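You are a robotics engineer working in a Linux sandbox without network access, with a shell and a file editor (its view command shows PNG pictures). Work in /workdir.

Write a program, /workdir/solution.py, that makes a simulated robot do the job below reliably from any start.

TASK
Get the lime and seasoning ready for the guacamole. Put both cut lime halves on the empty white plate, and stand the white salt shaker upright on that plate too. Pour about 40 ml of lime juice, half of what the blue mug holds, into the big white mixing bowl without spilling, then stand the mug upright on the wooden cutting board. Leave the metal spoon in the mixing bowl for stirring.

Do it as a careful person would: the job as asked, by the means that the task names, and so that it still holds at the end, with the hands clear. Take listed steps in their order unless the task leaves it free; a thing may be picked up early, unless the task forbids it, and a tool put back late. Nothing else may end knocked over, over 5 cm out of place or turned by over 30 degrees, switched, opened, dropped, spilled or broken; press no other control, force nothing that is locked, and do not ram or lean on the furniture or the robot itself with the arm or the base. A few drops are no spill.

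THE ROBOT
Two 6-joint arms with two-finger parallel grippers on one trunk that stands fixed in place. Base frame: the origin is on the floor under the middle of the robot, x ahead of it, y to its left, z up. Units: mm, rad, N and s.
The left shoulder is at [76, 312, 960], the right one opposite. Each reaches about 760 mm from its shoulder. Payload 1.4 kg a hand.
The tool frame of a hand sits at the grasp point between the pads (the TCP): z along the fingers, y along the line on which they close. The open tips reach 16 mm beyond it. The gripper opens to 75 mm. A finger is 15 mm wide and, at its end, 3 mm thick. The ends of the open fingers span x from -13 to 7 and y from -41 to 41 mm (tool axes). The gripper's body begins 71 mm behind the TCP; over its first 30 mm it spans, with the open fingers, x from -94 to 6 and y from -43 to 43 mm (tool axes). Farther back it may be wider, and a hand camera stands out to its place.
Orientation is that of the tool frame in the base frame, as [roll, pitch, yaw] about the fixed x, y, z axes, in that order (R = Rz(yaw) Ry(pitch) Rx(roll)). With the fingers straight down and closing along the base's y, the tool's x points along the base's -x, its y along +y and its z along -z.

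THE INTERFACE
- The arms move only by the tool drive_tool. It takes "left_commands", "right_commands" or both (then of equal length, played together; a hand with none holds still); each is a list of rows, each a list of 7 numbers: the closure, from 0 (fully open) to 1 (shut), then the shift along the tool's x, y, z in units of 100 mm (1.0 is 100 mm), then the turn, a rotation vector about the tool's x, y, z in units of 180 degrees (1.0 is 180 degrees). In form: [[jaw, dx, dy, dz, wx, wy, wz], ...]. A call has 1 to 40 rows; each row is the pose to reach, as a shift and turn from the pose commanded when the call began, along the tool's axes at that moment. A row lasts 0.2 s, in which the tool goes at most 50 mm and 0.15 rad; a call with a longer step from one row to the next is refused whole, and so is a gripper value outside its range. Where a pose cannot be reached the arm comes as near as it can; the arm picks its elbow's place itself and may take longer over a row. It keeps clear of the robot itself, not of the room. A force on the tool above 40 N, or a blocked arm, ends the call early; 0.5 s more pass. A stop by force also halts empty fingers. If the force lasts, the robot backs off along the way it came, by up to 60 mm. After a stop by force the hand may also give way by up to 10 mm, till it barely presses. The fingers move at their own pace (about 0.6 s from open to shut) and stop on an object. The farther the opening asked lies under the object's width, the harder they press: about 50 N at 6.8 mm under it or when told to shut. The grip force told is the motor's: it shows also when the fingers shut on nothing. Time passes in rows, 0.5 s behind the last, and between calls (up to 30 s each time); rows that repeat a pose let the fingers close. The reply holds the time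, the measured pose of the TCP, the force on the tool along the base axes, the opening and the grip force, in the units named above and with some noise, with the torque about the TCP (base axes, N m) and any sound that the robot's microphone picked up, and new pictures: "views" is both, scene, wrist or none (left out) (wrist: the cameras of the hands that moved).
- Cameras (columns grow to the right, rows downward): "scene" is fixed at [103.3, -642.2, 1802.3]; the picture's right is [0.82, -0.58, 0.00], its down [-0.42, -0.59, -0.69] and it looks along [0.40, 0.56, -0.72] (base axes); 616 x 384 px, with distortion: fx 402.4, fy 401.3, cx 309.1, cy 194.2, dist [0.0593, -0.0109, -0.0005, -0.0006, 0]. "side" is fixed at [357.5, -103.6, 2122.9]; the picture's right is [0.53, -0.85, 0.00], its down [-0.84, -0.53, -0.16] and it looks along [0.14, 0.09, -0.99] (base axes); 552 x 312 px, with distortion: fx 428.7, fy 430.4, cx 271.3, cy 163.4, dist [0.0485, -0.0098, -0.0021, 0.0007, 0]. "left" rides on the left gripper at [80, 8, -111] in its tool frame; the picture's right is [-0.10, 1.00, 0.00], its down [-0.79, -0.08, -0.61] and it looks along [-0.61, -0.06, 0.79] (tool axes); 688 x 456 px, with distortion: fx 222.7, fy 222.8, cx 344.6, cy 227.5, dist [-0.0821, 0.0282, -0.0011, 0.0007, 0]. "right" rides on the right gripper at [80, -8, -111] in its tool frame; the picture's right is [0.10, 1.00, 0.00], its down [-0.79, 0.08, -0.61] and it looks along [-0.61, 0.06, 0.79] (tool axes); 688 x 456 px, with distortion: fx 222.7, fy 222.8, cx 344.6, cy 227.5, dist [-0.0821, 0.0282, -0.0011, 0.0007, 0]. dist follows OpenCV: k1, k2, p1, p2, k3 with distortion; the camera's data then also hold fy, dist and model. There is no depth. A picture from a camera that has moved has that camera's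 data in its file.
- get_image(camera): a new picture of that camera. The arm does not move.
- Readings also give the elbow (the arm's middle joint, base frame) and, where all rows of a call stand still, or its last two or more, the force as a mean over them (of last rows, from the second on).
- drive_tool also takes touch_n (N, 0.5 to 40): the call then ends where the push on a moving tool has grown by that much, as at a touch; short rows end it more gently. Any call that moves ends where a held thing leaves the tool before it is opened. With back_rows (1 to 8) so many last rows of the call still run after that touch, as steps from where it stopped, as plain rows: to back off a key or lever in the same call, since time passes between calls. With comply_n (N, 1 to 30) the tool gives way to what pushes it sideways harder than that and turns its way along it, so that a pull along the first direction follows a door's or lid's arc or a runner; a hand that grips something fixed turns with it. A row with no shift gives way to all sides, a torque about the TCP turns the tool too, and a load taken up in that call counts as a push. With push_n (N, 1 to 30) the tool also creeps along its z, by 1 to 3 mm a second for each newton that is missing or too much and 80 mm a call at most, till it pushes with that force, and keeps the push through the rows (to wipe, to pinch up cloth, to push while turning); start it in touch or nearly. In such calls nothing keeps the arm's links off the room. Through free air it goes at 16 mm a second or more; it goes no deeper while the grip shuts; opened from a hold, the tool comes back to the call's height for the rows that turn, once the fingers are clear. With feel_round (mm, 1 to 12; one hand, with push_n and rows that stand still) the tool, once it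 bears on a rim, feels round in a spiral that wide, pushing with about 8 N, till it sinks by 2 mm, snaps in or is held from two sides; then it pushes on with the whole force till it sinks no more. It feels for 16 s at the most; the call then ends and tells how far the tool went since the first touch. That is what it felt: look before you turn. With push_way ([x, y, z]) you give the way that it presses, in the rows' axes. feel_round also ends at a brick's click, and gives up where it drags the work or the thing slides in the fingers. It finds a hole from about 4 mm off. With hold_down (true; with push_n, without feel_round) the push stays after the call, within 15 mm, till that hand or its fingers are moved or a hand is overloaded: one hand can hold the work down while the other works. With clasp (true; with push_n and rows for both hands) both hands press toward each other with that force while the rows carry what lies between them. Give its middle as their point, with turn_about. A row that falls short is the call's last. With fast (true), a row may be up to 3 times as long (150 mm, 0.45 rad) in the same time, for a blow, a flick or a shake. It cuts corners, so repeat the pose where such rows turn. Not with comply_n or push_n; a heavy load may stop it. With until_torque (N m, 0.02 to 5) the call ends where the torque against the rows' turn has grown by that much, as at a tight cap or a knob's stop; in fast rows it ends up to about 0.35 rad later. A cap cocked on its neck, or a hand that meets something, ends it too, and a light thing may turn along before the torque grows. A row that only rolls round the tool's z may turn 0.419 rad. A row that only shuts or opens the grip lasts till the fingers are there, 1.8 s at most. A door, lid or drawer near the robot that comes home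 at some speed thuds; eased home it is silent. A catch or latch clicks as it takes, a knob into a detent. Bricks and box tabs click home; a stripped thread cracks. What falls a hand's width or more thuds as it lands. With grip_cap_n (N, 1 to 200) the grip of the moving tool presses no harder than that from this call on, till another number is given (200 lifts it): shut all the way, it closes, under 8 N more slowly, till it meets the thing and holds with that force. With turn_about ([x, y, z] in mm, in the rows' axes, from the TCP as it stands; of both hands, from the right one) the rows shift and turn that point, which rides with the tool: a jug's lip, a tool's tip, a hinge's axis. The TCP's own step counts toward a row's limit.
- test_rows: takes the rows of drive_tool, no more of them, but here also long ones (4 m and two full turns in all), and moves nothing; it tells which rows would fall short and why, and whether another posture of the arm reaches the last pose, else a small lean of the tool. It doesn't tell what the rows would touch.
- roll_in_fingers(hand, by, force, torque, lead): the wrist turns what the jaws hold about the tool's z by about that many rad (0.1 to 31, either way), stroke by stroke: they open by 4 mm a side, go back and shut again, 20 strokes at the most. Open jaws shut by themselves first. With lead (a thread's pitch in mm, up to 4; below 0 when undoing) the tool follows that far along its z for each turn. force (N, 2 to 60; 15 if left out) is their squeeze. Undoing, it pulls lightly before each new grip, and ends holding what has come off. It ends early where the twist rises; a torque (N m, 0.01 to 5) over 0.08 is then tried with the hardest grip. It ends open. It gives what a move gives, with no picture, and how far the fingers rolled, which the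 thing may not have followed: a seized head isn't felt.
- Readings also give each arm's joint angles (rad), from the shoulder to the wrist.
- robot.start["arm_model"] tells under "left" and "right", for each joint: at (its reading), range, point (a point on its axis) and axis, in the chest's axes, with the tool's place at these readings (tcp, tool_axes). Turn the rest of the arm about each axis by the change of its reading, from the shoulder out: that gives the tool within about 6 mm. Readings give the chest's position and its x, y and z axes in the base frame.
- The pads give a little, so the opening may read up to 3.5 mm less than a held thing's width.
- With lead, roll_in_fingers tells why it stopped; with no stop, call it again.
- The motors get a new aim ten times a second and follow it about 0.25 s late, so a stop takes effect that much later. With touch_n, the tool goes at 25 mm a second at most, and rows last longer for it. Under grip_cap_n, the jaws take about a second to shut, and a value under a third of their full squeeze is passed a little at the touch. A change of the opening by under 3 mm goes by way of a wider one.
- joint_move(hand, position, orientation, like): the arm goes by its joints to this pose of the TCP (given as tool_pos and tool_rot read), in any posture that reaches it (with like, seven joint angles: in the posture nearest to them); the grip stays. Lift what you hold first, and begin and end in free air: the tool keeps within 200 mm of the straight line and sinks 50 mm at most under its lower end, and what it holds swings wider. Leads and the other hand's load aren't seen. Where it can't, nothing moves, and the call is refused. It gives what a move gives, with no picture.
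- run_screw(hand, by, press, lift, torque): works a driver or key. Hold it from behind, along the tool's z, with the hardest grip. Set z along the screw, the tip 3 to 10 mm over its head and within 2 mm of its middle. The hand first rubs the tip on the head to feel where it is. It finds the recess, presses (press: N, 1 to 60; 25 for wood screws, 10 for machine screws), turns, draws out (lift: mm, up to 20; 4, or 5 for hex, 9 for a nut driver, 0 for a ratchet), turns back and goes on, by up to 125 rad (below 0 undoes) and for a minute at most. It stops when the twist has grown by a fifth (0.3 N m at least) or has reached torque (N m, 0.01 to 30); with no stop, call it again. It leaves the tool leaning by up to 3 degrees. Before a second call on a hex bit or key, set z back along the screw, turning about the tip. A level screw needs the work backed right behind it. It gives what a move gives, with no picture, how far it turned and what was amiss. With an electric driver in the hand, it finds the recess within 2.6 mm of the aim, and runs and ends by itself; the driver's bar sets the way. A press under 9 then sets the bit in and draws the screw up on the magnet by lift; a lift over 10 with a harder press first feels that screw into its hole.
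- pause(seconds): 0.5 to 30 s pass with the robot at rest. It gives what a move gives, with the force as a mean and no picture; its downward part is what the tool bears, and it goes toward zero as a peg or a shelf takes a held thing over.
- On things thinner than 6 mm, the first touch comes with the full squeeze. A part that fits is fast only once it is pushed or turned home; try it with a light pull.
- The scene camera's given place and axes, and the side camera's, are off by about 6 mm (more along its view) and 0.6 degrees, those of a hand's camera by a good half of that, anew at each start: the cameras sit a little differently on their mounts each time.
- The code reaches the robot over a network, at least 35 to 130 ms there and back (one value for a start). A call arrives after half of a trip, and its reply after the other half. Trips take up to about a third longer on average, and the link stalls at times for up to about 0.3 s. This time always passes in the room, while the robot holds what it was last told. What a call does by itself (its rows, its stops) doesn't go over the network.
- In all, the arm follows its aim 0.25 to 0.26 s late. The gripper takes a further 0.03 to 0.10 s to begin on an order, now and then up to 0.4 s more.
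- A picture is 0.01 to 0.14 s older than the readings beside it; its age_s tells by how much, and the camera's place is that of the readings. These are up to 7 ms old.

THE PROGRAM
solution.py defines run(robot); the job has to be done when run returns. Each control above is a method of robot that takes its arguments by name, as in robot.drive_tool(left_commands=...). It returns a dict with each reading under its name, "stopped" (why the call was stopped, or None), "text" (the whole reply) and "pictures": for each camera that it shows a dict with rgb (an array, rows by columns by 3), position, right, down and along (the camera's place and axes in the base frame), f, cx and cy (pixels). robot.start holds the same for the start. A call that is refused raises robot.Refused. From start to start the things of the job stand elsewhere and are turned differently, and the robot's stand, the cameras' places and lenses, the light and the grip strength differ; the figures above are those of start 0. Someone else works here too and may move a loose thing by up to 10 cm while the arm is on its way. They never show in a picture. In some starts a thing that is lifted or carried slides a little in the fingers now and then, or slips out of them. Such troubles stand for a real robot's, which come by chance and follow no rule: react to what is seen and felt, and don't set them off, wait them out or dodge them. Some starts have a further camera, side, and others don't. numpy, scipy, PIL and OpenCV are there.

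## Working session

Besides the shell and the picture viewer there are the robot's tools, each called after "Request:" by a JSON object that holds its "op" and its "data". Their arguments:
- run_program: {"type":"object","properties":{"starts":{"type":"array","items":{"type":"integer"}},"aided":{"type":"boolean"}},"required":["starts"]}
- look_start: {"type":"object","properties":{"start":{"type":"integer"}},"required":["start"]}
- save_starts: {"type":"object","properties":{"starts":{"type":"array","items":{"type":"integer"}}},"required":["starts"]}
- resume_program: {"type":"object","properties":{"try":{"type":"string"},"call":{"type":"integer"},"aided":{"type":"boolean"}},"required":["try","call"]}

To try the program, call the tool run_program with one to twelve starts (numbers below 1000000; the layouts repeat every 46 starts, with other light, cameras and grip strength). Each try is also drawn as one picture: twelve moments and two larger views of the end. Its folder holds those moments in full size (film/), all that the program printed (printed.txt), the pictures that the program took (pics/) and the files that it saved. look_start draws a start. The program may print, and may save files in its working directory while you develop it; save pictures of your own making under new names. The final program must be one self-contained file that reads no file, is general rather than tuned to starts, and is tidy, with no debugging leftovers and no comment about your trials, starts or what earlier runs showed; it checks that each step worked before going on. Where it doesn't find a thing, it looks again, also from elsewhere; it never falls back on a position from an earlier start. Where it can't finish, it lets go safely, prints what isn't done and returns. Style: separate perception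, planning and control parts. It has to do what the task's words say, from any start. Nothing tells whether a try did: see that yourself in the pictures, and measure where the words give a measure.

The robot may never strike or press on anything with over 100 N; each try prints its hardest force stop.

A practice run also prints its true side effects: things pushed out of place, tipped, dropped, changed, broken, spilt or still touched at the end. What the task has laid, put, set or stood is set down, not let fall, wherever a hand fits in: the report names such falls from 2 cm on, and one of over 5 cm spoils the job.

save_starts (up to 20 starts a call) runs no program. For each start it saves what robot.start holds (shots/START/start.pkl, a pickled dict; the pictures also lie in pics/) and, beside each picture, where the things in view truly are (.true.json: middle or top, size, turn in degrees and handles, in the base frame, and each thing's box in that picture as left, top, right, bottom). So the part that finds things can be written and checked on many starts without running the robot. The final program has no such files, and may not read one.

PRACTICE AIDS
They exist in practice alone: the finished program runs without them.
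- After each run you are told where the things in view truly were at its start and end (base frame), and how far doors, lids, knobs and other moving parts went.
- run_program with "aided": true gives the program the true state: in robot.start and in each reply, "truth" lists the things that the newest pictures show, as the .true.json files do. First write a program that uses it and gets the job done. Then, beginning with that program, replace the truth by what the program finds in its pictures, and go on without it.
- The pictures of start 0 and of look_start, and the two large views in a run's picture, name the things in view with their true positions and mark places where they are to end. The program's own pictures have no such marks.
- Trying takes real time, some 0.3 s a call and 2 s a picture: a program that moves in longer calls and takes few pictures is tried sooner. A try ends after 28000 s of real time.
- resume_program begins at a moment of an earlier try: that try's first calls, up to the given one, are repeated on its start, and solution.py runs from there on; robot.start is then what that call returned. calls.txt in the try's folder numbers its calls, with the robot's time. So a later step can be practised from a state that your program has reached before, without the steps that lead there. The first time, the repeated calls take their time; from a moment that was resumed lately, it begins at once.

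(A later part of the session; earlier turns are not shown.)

Request:
{"op": "run_program", "data": {"starts": [38,6], "aided": true}}

```text
start 38: the program ran to its end; ended at 265 s after 143 calls; force stops 0; side effects: none; picture: runs/012_start38/film.png
truly, at the start (base frame, mm): lime half middle [618.0, -184.0, 948.0], turned -180.0 degrees; side plate top [670.0, -415.0, 921.0], turned -180.0 degrees; lime half middle [554.0, -178.0, 948.0], turned -140.0 degrees; salt shaker middle [782.0, -159.0, 980.0], turned 82.0 degrees; mug middle [512.0, 48.0, 982.0], turned -159.0 degrees; mixing bowl middle [710.0, -10.0, 983.0], turned 180.0 degrees; cutting board top [624.0, -40.0, 935.0], turned 180.0 degrees; spoon middle [583.0, 161.0, 944.0], turned 179.0 degrees; red onion middle [430.0, 600.0, 948.0], turned 180.0 degrees; dishwasher start button middle [412.0, 10.0, 825.0], slid to -0.0 (shut 0.0, open 2.0); cilantro bunch middle [429.0, 747.0, 953.0], turned 180.0 degrees; side plate middle [670.0, -415.0, 925.0], turned -180.0 degrees; dishwasher power button middle [412.0, 70.0, 825.0], slid to -0.0 (shut 0.0, open 2.0); dishwasher door middle [443.0, -178.0, 524.0], turned to -0.0 degrees (shut 0.0, open 88.0); cutlery drawer middle [517.0, 565.0, 752.0], slid to 0.0 (shut 0.0, open 360.0); cutting board middle [624.0, -40.0, 925.0], turned -179.0 degrees
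truly, at the end (base frame, mm): lime half middle [690.0, -450.0, 935.0], turned 157.0 degrees; side plate top [670.0, -415.0, 921.0], turned 180.0 degrees; lime half middle [623.0, -415.0, 935.0], turned -155.0 degrees; salt shaker middle [682.0, -388.0, 967.0], turned 47.0 degrees; mug middle [509.0, -239.0, 982.0], turned -171.0 degrees; mixing bowl middle [692.0, -67.0, 983.0], turned -180.0 degrees; cutting board top [624.0, -40.0, 935.0], turned 180.0 degrees; spoon middle [556.0, 9.0, 997.0], turned 149.0 degrees; red onion middle [430.0, 600.0, 948.0], turned 180.0 degrees
truly, parts that move: dishwasher start button slides from 0 (shut) to 2 (open) mm: -0 at the start, -0 to -0 on the way, -0 at the end; dishwasher power button slides from 0 (shut) to 2 (open) mm: -0 at the start, -0 to -0 on the way, -0 at the end; dishwasher door turns from 0 (shut) to 88 (open) degrees: -0 at the start, -0 to -0 on the way, -0 at the end; cutlery drawer slides from 0 (shut) to 360 (open) mm: 0 at the start, 0 to 0 on the way, 0 at the end; kettle switch turns from 0 (shut) to 14 (open) degrees: 0 at the start, 0 to 0 on the way, 0 at the end; kettle lid turns from 0 (shut) to 82 (open) degrees: -0 at the start, -0 to -0 on the way, -0 at the end; tea box lid turns from 0 (shut) to 100 (open) degrees: -0 at the start, -0 to -0 on the way, -0 at the end
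All is done.

start 6: the program ran to its end; ended at 369 s after 204 calls; force stops 0; side effects: none; picture: runs/012_start6/film.png
truly, at the start (base frame, mm): lime half middle [618.0, -184.0, 948.0], turned -180.0 degrees; side plate top [670.0, -415.0, 921.0], turned -180.0 degrees; lime half middle [554.0, -178.0, 948.0], turned -140.0 degrees; salt shaker middle [681.0, -206.0, 980.0], turned -172.0 degrees; mug middle [502.0, -19.0, 982.0], turned 140.0 degrees; mixing bowl middle [710.0, -10.0, 983.0], turned 180.0 degrees; cutting board top [624.0, -40.0, 935.0], turned 180.0 degrees; spoon middle [542.0, 185.0, 944.0], turned -9.0 degrees; red onion middle [430.0, 600.0, 948.0], turned 180.0 degrees; dishwasher start button middle [412.0, 10.0, 825.0], slid to -0.0 (shut 0.0, open 2.0); cilantro bunch middle [429.0, 747.0, 953.0], turned 180.0 degrees; side plate middle [670.0, -415.0, 925.0], turned -180.0 degrees; dishwasher power button middle [412.0, 70.0, 825.0], slid to -0.0 (shut 0.0, open 2.0); dishwasher door middle [443.0, -178.0, 524.0], turned to -0.0 degrees (shut 0.0, open 88.0); cutlery drawer middle [517.0, 565.0, 752.0], slid to 0.0 (shut 0.0, open 360.0); cutting board middle [624.0, -40.0, 925.0], turned -179.0 degrees
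truly, at the end (base frame, mm): lime half middle [681.0, -457.0, 935.0], turned 142.0 degrees; side plate top [670.0, -415.0, 921.0], turned 180.0 degrees; lime half middle [625.0, -401.0, 935.0], turned -171.0 degrees; salt shaker middle [686.0, -394.0, 967.0], turned 165.0 degrees; mug middle [513.0, -164.0, 982.0], turned 136.0 degrees; mixing bowl middle [710.0, -10.0, 983.0], turned 180.0 degrees; cutting board top [624.0, -40.0, 935.0], turned 180.0 degrees; spoon middle [441.0, 196.0, 936.0], turned 3.0 degrees; red onion middle [430.0, 600.0, 948.0], turned 180.0 degrees
truly, parts that move: dishwasher start button slides from 0 (shut) to 2 (open) mm: -0 at the start, -0 to -0 on the way, -0 at the end; dishwasher power button slides from 0 (shut) to 2 (open) mm: -0 at the start, -0 to -0 on the way, -0 at the end; dishwasher door turns from 0 (shut) to 88 (open) degrees: -0 at the start, -0 to -0 on the way, -0 at the end; cutlery drawer slides from 0 (shut) to 360 (open) mm: 0 at the start, 0 to 0 on the way, 0 at the end; kettle switch turns from 0 (shut) to 14 (open) degrees: 0 at the start, 0 to 0 on the way, 0 at the end; tea box lid turns from 0 (shut) to 100 (open) degrees: -0 at the start, -0 to -0 on the way, -0 at the end; kettle lid turns from 0 (shut) to 82 (open) degrees: -0 at the start, -0 to -0 on the way, -0 at the end
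Trouble: the left arm was stopped: stopped in row 8 (left hand): the held thing left the tool; the commanded pose is now the measured one
Trouble: the left arm was stopped: stopped in row 4 (left hand): the held thing left the tool; the commanded pose is now the measured one
Trouble: the spoon isn't where it was
Trouble: the spoon isn't where it was
Trouble: the spoon isn't where it was
Giving up: too many tries have failed
Not done: the spoon in the bowl
```

```bash
cd /workdir; grep -n "WAIT\|MUG\|^[A-Z#]\|!!" runs/012_start38/log.txt | cut -c1-330; sed -n '/^TAKE spoon/,$p' runs/012_start38/log.txt | grep -v "settled\|world"| cut -c1-200 | head -50
```

```text
4:SURVEY cpu 1
31:TAKE first lime cpu 20
32:PARK left cpu 20
48:SET_DOWN first lime cpu 23
63:LET_GO first lime cpu 26
68:TAKE second lime cpu 30
69:PARK left cpu 30
86:SET_DOWN second lime cpu 33
102:LET_GO second lime cpu 36
107:TAKE salt cpu 41
108:PARK left cpu 41
126:SET_DOWN salt cpu 45
142:LET_GO salt cpu 48
147:POUR cpu 49
148:TAKE mug cpu 50
149:PARK left cpu 50
188:   WAIT tilt 75.46 [{'centre': [714.0, -124.0, 1099.0], 'yaw': -140.0, 'tilt': 76, 'foot_top_z': [1049.0, 1150.0]}] [{'centre': [692.0, -67.0, 983.0], 'yaw': -180.0, 'tilt': 0, 'foot_top_z': [935.0, 1031.0]}]
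191:SET_DOWN mug cpu 62
205:LET_GO mug cpu 65
210:   MUG [{'centre': [509.0, -239.0, 982.0], 'yaw': -171.0, 'tilt': 0, 'foot_top_z': [935.0, 1030.0]}] [{'centre': [692.0, -67.0, 983.0], 'yaw': -180.0, 'tilt': 0, 'foot_top_z': [935.0, 1031.0]}]
211:LAY_SPOON cpu 65
212:PARK right cpu 66
218:TAKE spoon cpu 67
219:PARK right cpu 67
253:PARK left cpu 71
256:PARK right cpu 72
270:## All is done.
TAKE spoon cpu 67
PARK right cpu 67
    call 115 t=219.1 l rows 2 at [ 588.   152.1 1046. ] p41 lead [ 1.7 -2.5 -0.9] F [-1.9, 0.5, -0.3] w 33.4 g 0.1 
    call 116 t=220.8 l rows 5 at [ 595.4  160.7 1006.1] p42 lead [ 0.5 -1.2  6.4] F [6.5, -1.6, 2.0] w 33.4 g 0.0 
  see 117 left dtool [-0.1 -0.  -1.3] [ 0.1  0.2 -0.1] boa:0.23/1.00 bow:0.83/0.91 spo:0.63/0.92
  see 118 scene dtool [0. 0. 0.] [0. 0. 0.] boa:0.59/0.92 bow:0.54/1.00 mug:0.19/1.00 pla:0.52/1.00 fir:1.00/0.94 sal:0.24/1.00 spo:1.00/0.62
    call 119 t=224.3 l rows 6 at [614.6 159.5 980.8] p43 lead [ 3.   1.8 -8.4] F [-0.5, -0.4, 2.7] w 33.4 g 0.0 
    call 120 t=225.4 l rows 3 at [616.9 159.2 973. ] p43 lead [ 2.1  2.7 -6.5] F [-3.4, 0.9, -1.2] w 33.4 g 0.1 
  see 121 left dtool [-0.3 -1.5 -0.3] [-0.2  0.   0. ] boa:0.22/0.88 bow:0.63/0.85 spo:0.63/0.90
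    call 122 t=227.4 l rows 4 at [628.  163.4 953.1] p43 lead [ 3.7  0.4 -1.3] F [-6.5, 1.9, -1.7] w 33.4 g 0.1 
    call 123 t=228.6 l rows 3 at [627.9 160.1 950.3] p43 lead [-0.8 -1.4  4.2] F [4.9, -1.3, 2.5] w 33.4 g 0.3 
    call 124 t=229.8 l rows 3 at [627.4 162.9 950.4] p43 lead [-1.9  0.8  5.7] F [7.4, -3.1, 1.7] w 33.4 g 0.1 
    call 125 t=231.2 l rows 3 at [627.  160.2 960.1] p43 lead [-0.1 -2.2 -0.6] F [8.2, -1.8, 1.8] w 33.4 g 0.1 
    call 126 t=232.5 l rows 4 at [625.7 160.5 950.5] p43 lead [ 0.1 -2.1  2.7] F [4.6, -0.5, 1.8] w 33.4 g 0.0 
    call 127 t=235.3 l rows 3 at [626.9 159.6 950.6] p43 lead [-1.1 -1.2  2.6] F [1.9, -0.2, 0.8] w 10.2 g 19.6 {'grip_cap_n': 3.5}
    call 128 t=237.3 l rows 7 at [ 615.8  159.7 1006. ] p43 lead [-0.1 -1.3  8.4] F [-1.3, 1.5, -3.4] w 10.2 g 19.5 
    call 129 t=241.3 l rows 17 at [ 617.1  159.4 1189.9] p74 lead [-2.3  2.2 21.4] F [1.5, -0.2, -2.4] w 10.2 g 19.8 
    call 130 t=245.4 l rows 17 at [ 621.8  -31.2 1199.5] p88 lead [ 2.8 -2.1  5.4] F [-6.4, 4.4, -3.8] w 10.2 g 19.2 
  see 131 left dtool [0. 0. 0.] [0. 0. 0.] spo:0.56/0.08
    held spoon foot [ 663.6  -56.8 1090. ] tilt 67.4 moved [0. 0. 0.] [0. 0. 0.]
  see 132 scene dtool [0. 0. 0.] [0. 0. 0.] boa:0.74/0.93 bow:0.87/1.00 mug:0.31/0.45 pla:0.36/0.95 spo:0.58/0.00
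    held spoon foot [ 663.6  -56.8 1090. ] tilt 67.4 moved [0. 0. 0.] [0. 0. 0.]
    call 133 t=251.4 l rows 17 at [ 634.5  -32.9 1095.1] p88 lead [ 3.8  2.3 -3.4] F [1.6, -0.8, 2.5] w 10.2 g 19.5 
    call 134 t=253.6 l rows 8 at [ 601.9  -18.7 1075.2] p87 lead [-2.1  0.4 15. ] F [5.9, -2.2, -0.1] w 10.2 g 19.9 
    call 135 t=254.9 l rows 4 at [ 602.2  -14.9 1083.3] p88 lead [-2.1  2.  12.7] F [4.7, -3.1, -0.7] w 10.2 g 19.6 
    call 136 t=256.9 l rows 7 at [ 574.6   -2.3 1061. ] p88 lead [-2.4 -0.1 12.8] F [4.1, -2.9, 0.2] w 10.2 g 19.1 
    call 137 t=258.5 l rows 2 at [ 574.3   -2.1 1058.5] p87 lead [-2.1 -0.3 15.3] F [1.5, 0.2, -0.1] w 26.3 g 0.0 
    call 138 t=260.7 l rows 8 at [ 528.7   25.4 1092.2] p87 lead [-2.7  2.4  0.8] F [4.2, -2.1, 0.3] w 26.3 g 0.1 
PARK left cpu 71
    call 139 t=264.9 l rows 18 at [ 270.5  380.1 1150.1] p35 lead [-2.3 -0.9  3.5] F [1.9, -1.0, -2.0] w 26.3 g 0.1 
PARK right cpu 72
  see 140 scene dtool [0. 0. 0.] [0. 0. 0.] boa:0.74/0.93 bow:0.87/1.00 mug:0.73/0.80 pla:0.61/1.00 fir:1.00/1.00 sal:0.24/1.00
  see 141 side dtool [0. 0. 0.] [0. 0. 0.] boa:0.85/0.98 bow:1.00/0.99 mug:0.80/0.98 pla:1.00/1.00 fir:1.00/1.00 sec:0.81/1.00
  see 142 left dtool [-0.2 -0.6  0.1] [-0.1 -0.4 -0.2] boa:0.71/0.95 bow:1.00/0.85 mug:0.62/0.97 pla:0.31/0.70 sal:0.37/0.71
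  see 143 right dtool [ 0.7 -0.8  0.3] [-0.2 -0.2  0. ] boa:0.76/0.96 bow:0.82/0.92 mug:0.66/0.74 pla:0.73/1.00 fir:0.89/1.00 sec:0.53/0.78 sal:0.35/1.00
  arm left [-0.4  0.4  0.1 -0.8 -1.2  0.2 -4.6  0.3 -0.2  0.  -0.2  0.1] mount [-0.2 -0.3  5.4]
  arm right [-0.   0.5 -0.6  2.5 -0.8  1.5  5.2 -4.6 -3.6 -0.1 -0.4 -0. ] mount [-2.2  1.2 -7.3]
## All is done.
```

View /workdir/runs/012_start38/film.png

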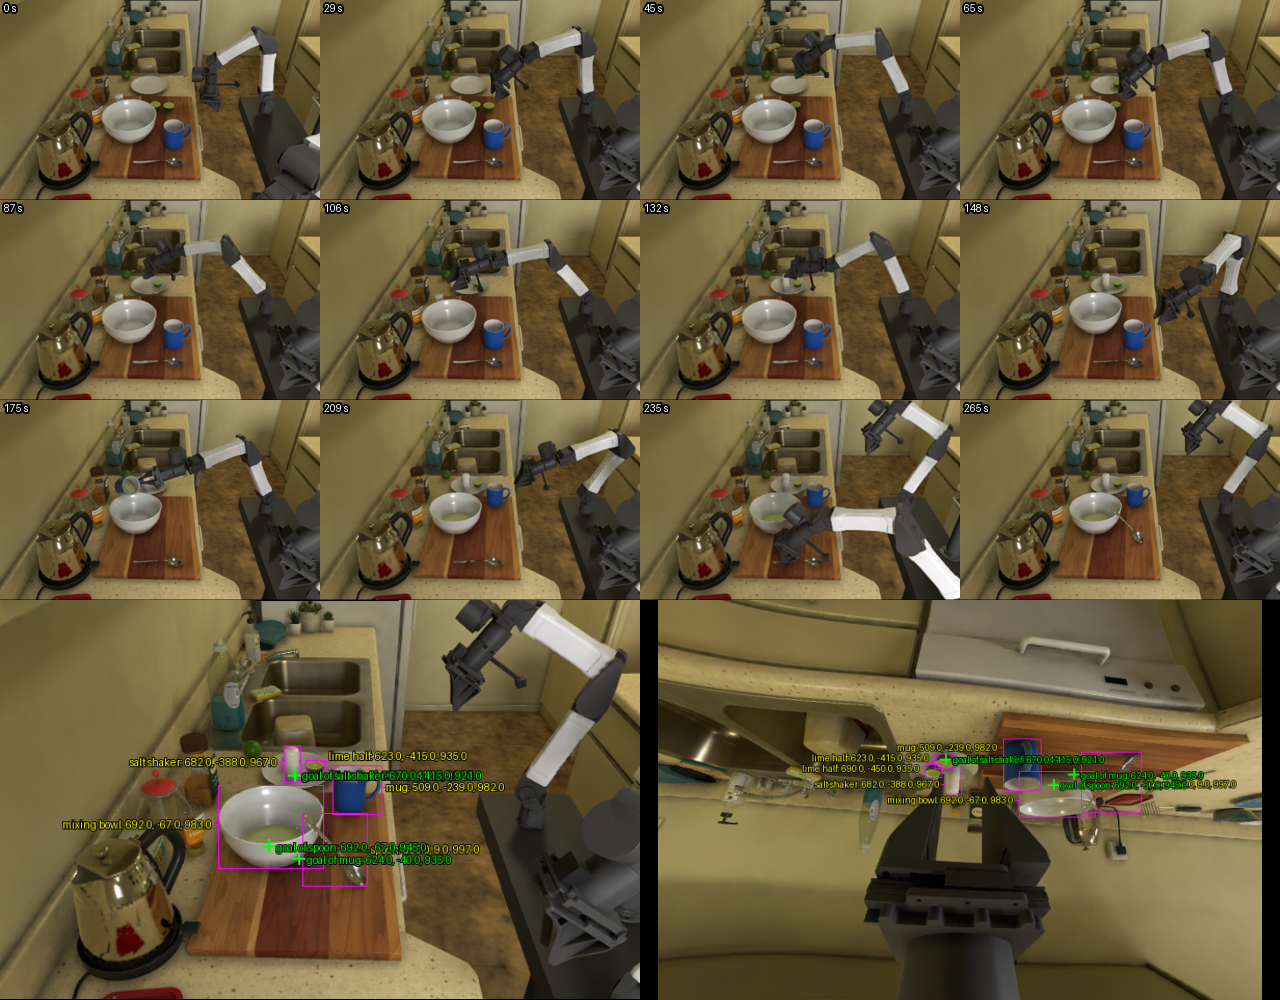

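```bash
cd /workdir && grep -n "WAIT\|MUG\|^[A-Z#]" runs/012_start6/log.txt | grep -v PARK | cut -c1-130 | head -40; sed -n '/^TAKE spoon/,$p' runs/012_start6/log.txt | grep -v "settled\|world"| cut -c1-170 | head -75
```

```text
4:SURVEY cpu 1
32:TAKE first lime cpu 19
49:SET_DOWN first lime cpu 23
62:LET_GO first lime cpu 25
67:TAKE second lime cpu 28
87:SET_DOWN second lime cpu 32
100:LET_GO second lime cpu 34
105:TAKE salt cpu 37
124:SET_DOWN salt cpu 40
138:LET_GO salt cpu 43
143:POUR cpu 43
144:TAKE mug cpu 44
181:   WAIT tilt 75.27 [{'centre': [677.0, -59.0, 1098.0], 'yaw': 164.0, 'tilt': 75, 'foot_top_z': [1048.0, 1149.0]}] [{'centre': 
184:SET_DOWN mug cpu 52
198:LET_GO mug cpu 55
203:   MUG [{'centre': [513.0, -164.0, 982.0], 'yaw': 136.0, 'tilt': 0, 'foot_top_z': [935.0, 1030.0]}] [{'centre': [710.0, -10.0,
204:LAY_SPOON cpu 56
209:TAKE spoon cpu 57
225:## Trouble: the left arm was stopped: stopped in row 8 (left hand): the held thing left the tool; the commanded pose is now th
226:RECOVER cpu 60
231:LAY_SPOON cpu 62
245:TAKE spoon cpu 70
261:## Trouble: the left arm was stopped: stopped in row 4 (left hand): the held thing left the tool; the commanded pose is now th
262:RECOVER cpu 73
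267:LAY_SPOON cpu 74
285:TAKE spoon cpu 86
297:## Trouble: the spoon isn't where it was
298:RECOVER cpu 92
303:LAY_SPOON cpu 94
321:TAKE spoon cpu 106
333:## Trouble: the spoon isn't where it was
334:RECOVER cpu 112
339:LAY_SPOON cpu 114
357:TAKE spoon cpu 128
373:## Trouble: the spoon isn't where it was
374:## Giving up: too many tries have failed
379:## Not done: the spoon in the bowl
TAKE spoon cpu 57
PARK right cpu 57
    call 110 t=201.7 l rows 2 at [ 582.2  174.2 1026.6] p41 lead [ 1.4  1.1 -1.4] F [-3.0, 0.5, -0.6] w 33.6 g 0.2 
    call 111 t=203.5 l rows 6 at [ 464.   200.6 1011.6] p38 lead [-0.3 -0.1  1.9] F [5.4, -0.6, 1.8] w 33.6 g 0.1 
  see 112 left dtool [0.3 0.4 0.3] [-0.2 -0.1  0.2] boa:0.63/0.77 bow:0.52/0.73 mug:0.67/0.77 pla:0.33/0.79 sal:0.23/0.33 spo:0.93/0.88
  see 113 scene dtool [0. 0. 0.] [0. 0. 0.] boa:0.46/0.97 bow:1.00/0.94 mug:0.29/0.94 pla:0.90/1.00 fir:1.00/0.74 sec:1.00/0.63 sal:0.29/1.00 spo:1.00/0.68
    call 114 t=207.3 l rows 6 at [481.1 197.7 978.1] p38 lead [-1.2 -0.8 -6.4] F [0.9, 0.3, 2.3] w 33.6 g 0.1 
  see 115 left dtool [-0.3  0.4  0.1] [-0.1  0.  -0.1] boa:0.60/1.00 bow:0.45/0.80 mug:0.42/1.00 pla:0.30/0.54 sal:0.31/0.38 spo:0.90/0.85
    call 116 t=209.8 l rows 5 at [489.7 197.7 952.5] p38 lead [-0.4  1.4 -5.7] F [0.6, -0.1, 1.9] w 33.6 g 0.1 
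    call 117 t=211.2 l rows 4 at [491.3 197.4 950.5] p39 lead [-2.1  1.5 -9.5] F [-0.4, -1.4, 3.5] w 33.6 g 0.1 
    call 118 t=213.9 l rows 3 at [493.  197.6 950.5] p39 lead [-3.9  1.3 -9.4] F [-2.7, 0.7, 1.8] w 10.6 g 6.9 {'grip_cap_n': 3.5}
    call 119 t=216.1 l rows 8 at [ 482.   199.1 1012.1] p39 lead [ 1.8 -1.1 10. ] F [0.1, 1.4, -3.2] w 10.6 g 6.6 
    !! stopped in row 8 (left hand): the held thing left the tool; the commanded pose is now the measured one stopped in row 8 (left hand): the held thing left the tool; 
## Trouble: the left arm was stopped: stopped in row 8 (left hand): the held thing left the tool; the commanded pose is now the measured one
RECOVER cpu 60
    call 121 t=219.3 l rows 2 at [ 482.3  198.2 1088.5] p46 lead [-0.1 -0.3  0.2] F [0.1, 0.6, 0.0] w 25.0 g 0.1 
    call 122 t=221.5 l rows 8 at [ 452.5  203.3 1141.3] p45 lead [-2.8 -0.1  9.1] F [-0.5, -0.1, -3.1] w 25.0 g 0.1 
  see 123 scene dtool [0. 0. 0.] [0. 0. 0.] boa:0.55/0.92 bow:1.00/0.94 mug:0.31/0.95 pla:0.90/1.00 fir:1.00/0.74 sec:1.00/0.63 sal:0.29/1.00
  see 124 side dtool [0. 0. 0.] [0. 0. 0.] boa:0.86/0.95 bow:1.00/1.00 mug:0.84/0.75 pla:1.00/1.00 fir:1.00/1.00 sec:0.73/1.00
LAY_SPOON cpu 62
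PARK left cpu 62
    call 125 t=225.9 l rows 10 at [ 270.2  377.1 1148.8] p35 lead [-2.7  1.4  0.2] F [0.5, -1.3, -2.3] w 25.0 g 0.1 
PARK right cpu 62
  see 126 scene dtool [0. 0. 0.] [0. 0. 0.] boa:0.55/0.92 bow:1.00/0.94 mug:0.29/0.94 pla:0.90/1.00 fir:1.00/0.74 sec:1.00/0.63 sal:0.29/1.00
  see 127 side dtool [0. 0. 0.] [0. 0. 0.] boa:0.90/0.94 bow:1.00/1.00 mug:0.82/0.97 pla:1.00/1.00 fir:1.00/1.00 sec:0.73/1.00
  see 128 left dtool [-0.4 -0.7 -0.1] [ 0.  -0.2 -0.2] boa:0.71/0.97 bow:1.00/0.88 mug:0.68/0.92 pla:0.44/1.00 sal:0.32/0.33
  see 129 right dtool [ 0.9 -0.   0.6] [ 0.  -0.4  0.1] boa:0.80/0.91 bow:0.56/0.97 mug:0.73/0.85 pla:0.76/1.00 fir:1.00/1.00 sec:0.82/1.00 sal:0.48/1.00
  search spoon [543.8 180.4 935. ] yaw -7 merit 1.54
PARK right cpu 68
    call 130 t=236.2 l rows 14 at [ 529.1  169.  1015.8] p28 lead [ 3.8 -2.   2.7] F [-5.0, 2.1, -2.9] w 25.0 g 0.0 
  see 131 left dtool [1.1 0.2 0.1] [-0.4 -0.1  0.1] boa:0.42/0.98 bow:0.63/0.92 mug:0.47/0.93 pla:0.37/0.71 sal:0.68/0.74 spo:0.55/0.91
TAKE spoon cpu 70
PARK right cpu 70
    call 132 t=238.3 l rows 2 at [ 533.   168.4 1016.9] p29 lead [ 0.9 -1.2  1.9] F [-0.1, 0.9, 1.1] w 33.9 g 0.0 
    call 133 t=240.3 l rows 7 at [ 397.7  194.4 1010.4] p31 lead [-0.2  1.   4.5] F [3.7, -0.4, 2.3] w 33.9 g 0.0 
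  see 134 left dtool [ 0.3 -0.3  0. ] [-0.4 -0.1  0. ] boa:0.62/0.96 bow:0.43/0.62 mug:0.66/0.89 pla:0.37/0.87 spo:0.91/0.55
  see 135 scene dtool [0. 0. 0.] [0. 0. 0.] boa:0.46/0.97 bow:1.00/0.96 mug:0.30/0.95 pla:0.90/1.00 fir:1.00/0.74 sec:1.00/0.63 sal:0.29/1.00 spo:1.00/0.42
    call 136 t=244.2 l rows 6 at [412.2 198.1 976.6] p32 lead [ 0.8  0.5 -0.4] F [0.0, -0.2, 2.6] w 33.9 g 0.0 
  see 137 left dtool [-0.6 -0.3  0. ] [-0.1 -0.  -0.2] boa:0.57/1.00 bow:0.22/0.63 mug:0.65/0.93 pla:0.34/0.71 spo:0.94/0.56
    call 138 t=246.7 l rows 5 at [421.  196.9 954.9] p32 lead [ 0.9  0.5 -1.7] F [-0.2, -0.7, 1.7] w 33.9 g 0.0 
    call 139 t=248.1 l rows 4 at [421.1 197.5 948.5] p32 lead [ 0.7 -0.2 -1.3] F [0.1, -0.3, 1.5] w 33.9 g 0.0 
    call 140 t=251.8 l rows 3 at [420.6 197.1 945.3] p31 lead [1.3 0.2 1.8] F [0.4, -0.3, 1.5] w 10.8 g 6.6 {'grip_cap_n': 3.5}
    call 141 t=253.8 l rows 7 at [ 412.8  198.2 1005.2] p31 lead [ 0.6 -0.9 10.8] F [-0.7, 0.2, -3.2] w 10.4 g 5.2 
    !! stopped in row 4 (left hand): the held thing left the tool; the commanded pose is now the measured one stopped in row 4 (left hand): the held thing left the tool; 
## Trouble: the left arm was stopped: stopped in row 4 (left hand): the held thing left the tool; the commanded pose is now the measured one
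RECOVER cpu 73
    call 143 t=256.3 l rows 2 at [ 415.1  198.8 1033.5] p35 lead [-0.   0.   0.1] F [-0.4, -0.3, 0.0] w 25.1 g 0.0 
    call 144 t=258.3 l rows 7 at [ 391.1  200.7 1090.3] p34 lead [-0.7  1.5  8.1] F [1.1, 1.0, -1.7] w 25.1 g 0.0 
  see 145 scene dtool [0. 0. 0.] [0. 0. 0.] boa:0.55/0.86 bow:1.00/0.96 mug:0.30/0.95 pla:0.90/1.00 fir:1.00/0.68 sec:1.00/0.63 sal:0.29/1.00
  see 146 side dtool [0. 0. 0.] [0. 0. 0.] boa:0.90/0.92 bow:1.00/1.00 mug:0.82/0.97 pla:1.00/1.00 fir:1.00/1.00 sec:0.73/1.00
LAY_SPOON cpu 74
PARK left cpu 74
    call 147 t=262.5 l rows 9 at [ 270.8  379.7 1145.2] p35 lead [-2.3 -0.6  8.2] F [1.5, -0.7, -1.1] w 25.1 g 0.1 
PARK right cpu 74
  see 148 scene dtool [0. 0. 0.] [0. 0. 0.] boa:0.55/0.86 bow:1.00/0.96 mug:0.30/0.95 pla:0.90/1.00 fir:1.00/0.74 sec:1.00/0.63 sal:0.29/1.00
  see 149 side dtool [0. 0. 0.] [0. 0. 0.] boa:0.90/0.92 bow:1.00/1.00 mug:0.82/0.97 pla:1.00/1.00 fir:1.00/1.00 sec:0.73/1.00
  see 150 left dtool [-0.2 -0.3 -0.2] [ 0.1 -0.1 -0.1] boa:0.73/0.97 bow:1.00/0.90 mug:0.68/0.92 pla:0.47/0.93 sal:0.32/0.33
  see 151 right dtool [ 0.  -0.1 -0.2] [ 0. -0.  0.] boa:0.81/0.94 bow:0.57/0.94 mug:0.73/0.85 pla:0.76/1.00 fir:1.00/1.00 sec:0.82/0.93 sal:0.48/1.00
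  search spoon [509.6 202.5 935. ] yaw -169 merit 1.05
PARK right cpu 81
    call 152 t=273.3 l rows 15 at [ 593.4  201.6 1021.5] p40 lead [ 5.8 -1.8  5.6] F [-6.5, 1.4, -2.3] w 25.1 g 0.0 
  see 153 left dtool [-0.1  0.9  0.3] [-0.2 -0.   0.1] boa:0.20/0.74 bow:0.81/0.80 pla:0.40/0.67 sal:0.36/0.90 spo:0.60/0.11
  search spoon [514.6 197.5 935. ] yaw -167 merit 0.54
  see 153 left dtool [0.2 0.1 0.1] [-0.  0. -0.] boa:0.21/0.80 bow:0.81/0.78 pla:0.40/0.67 sal:0.36/0.90 spo:0.61/0.37
  see 154 scene dtool [0. 0. 0.] [0. 0. 0.] boa:0.45/0.90 bow:1.00/0.94 mug:0.30/0.95 pla:0.90/1.00 fir:1.00/0.68 sec:1.00/0.63 sal:0.29/1.00 spo:1.00/0.39
  see 155 side dtool [0. 0. 0.] [0. 0. 0.] boa:0.75/0.92 bow:1.00/1.00 mug:0.82/0.97 pla:1.00/1.00 fir:1.00/1.00 sec:0.73/1.00 spo:0.17/0.14
TAKE spoon cpu 86
PARK right cpu 86
    call 156 t=279.2 l rows 2 at [ 593.6  202.5 1021.9] p40 lead [ 5.6 -1.7  5.6] F [-6.2, 0.9, -2.4] w 34.0 g 0.1 
    call 157 t=281.0 l rows 6 at [ 585.7  214.2 1000. ] p42 lead [ 1.1 -0.5 12.2] F [6.2, -1.6, 2.3] w 34.0 g 0.0 
    call 158 t=282.4 l rows 4 at [ 588.1  215.6 1015.8] p43 lead [ 1.3  0.9 11.5] F [-2.7, 0.2, -3.1] w 34.0 g 0.0 
  see 159 left dtool [ 0.5 -1.6 -0.2] [-0.2 -0.1 -0.2] boa:0.18/1.00 bow:0.72/0.91 spo:0.58/0.20
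  see 160 scene dtool [0. 0. 0.] [0. 0. 0.] boa:0.45/0.90 bow:1.00/0.93 mug:0.30/0.95 pla:0.90/1.00 fir:1.00/0.74 sec:1.00/0.68 sal:0.29/1.00 spo:1.00/0.42
  search spoon [510.5 197.7 935. ] yaw -167 merit 0.46
  see 159 left dtool [-0.2 -0.2  0.1] [ 0.  0. -0.] boa:0.16/1.00 bow:0.72/0.91 spo:0.61/0.36
```

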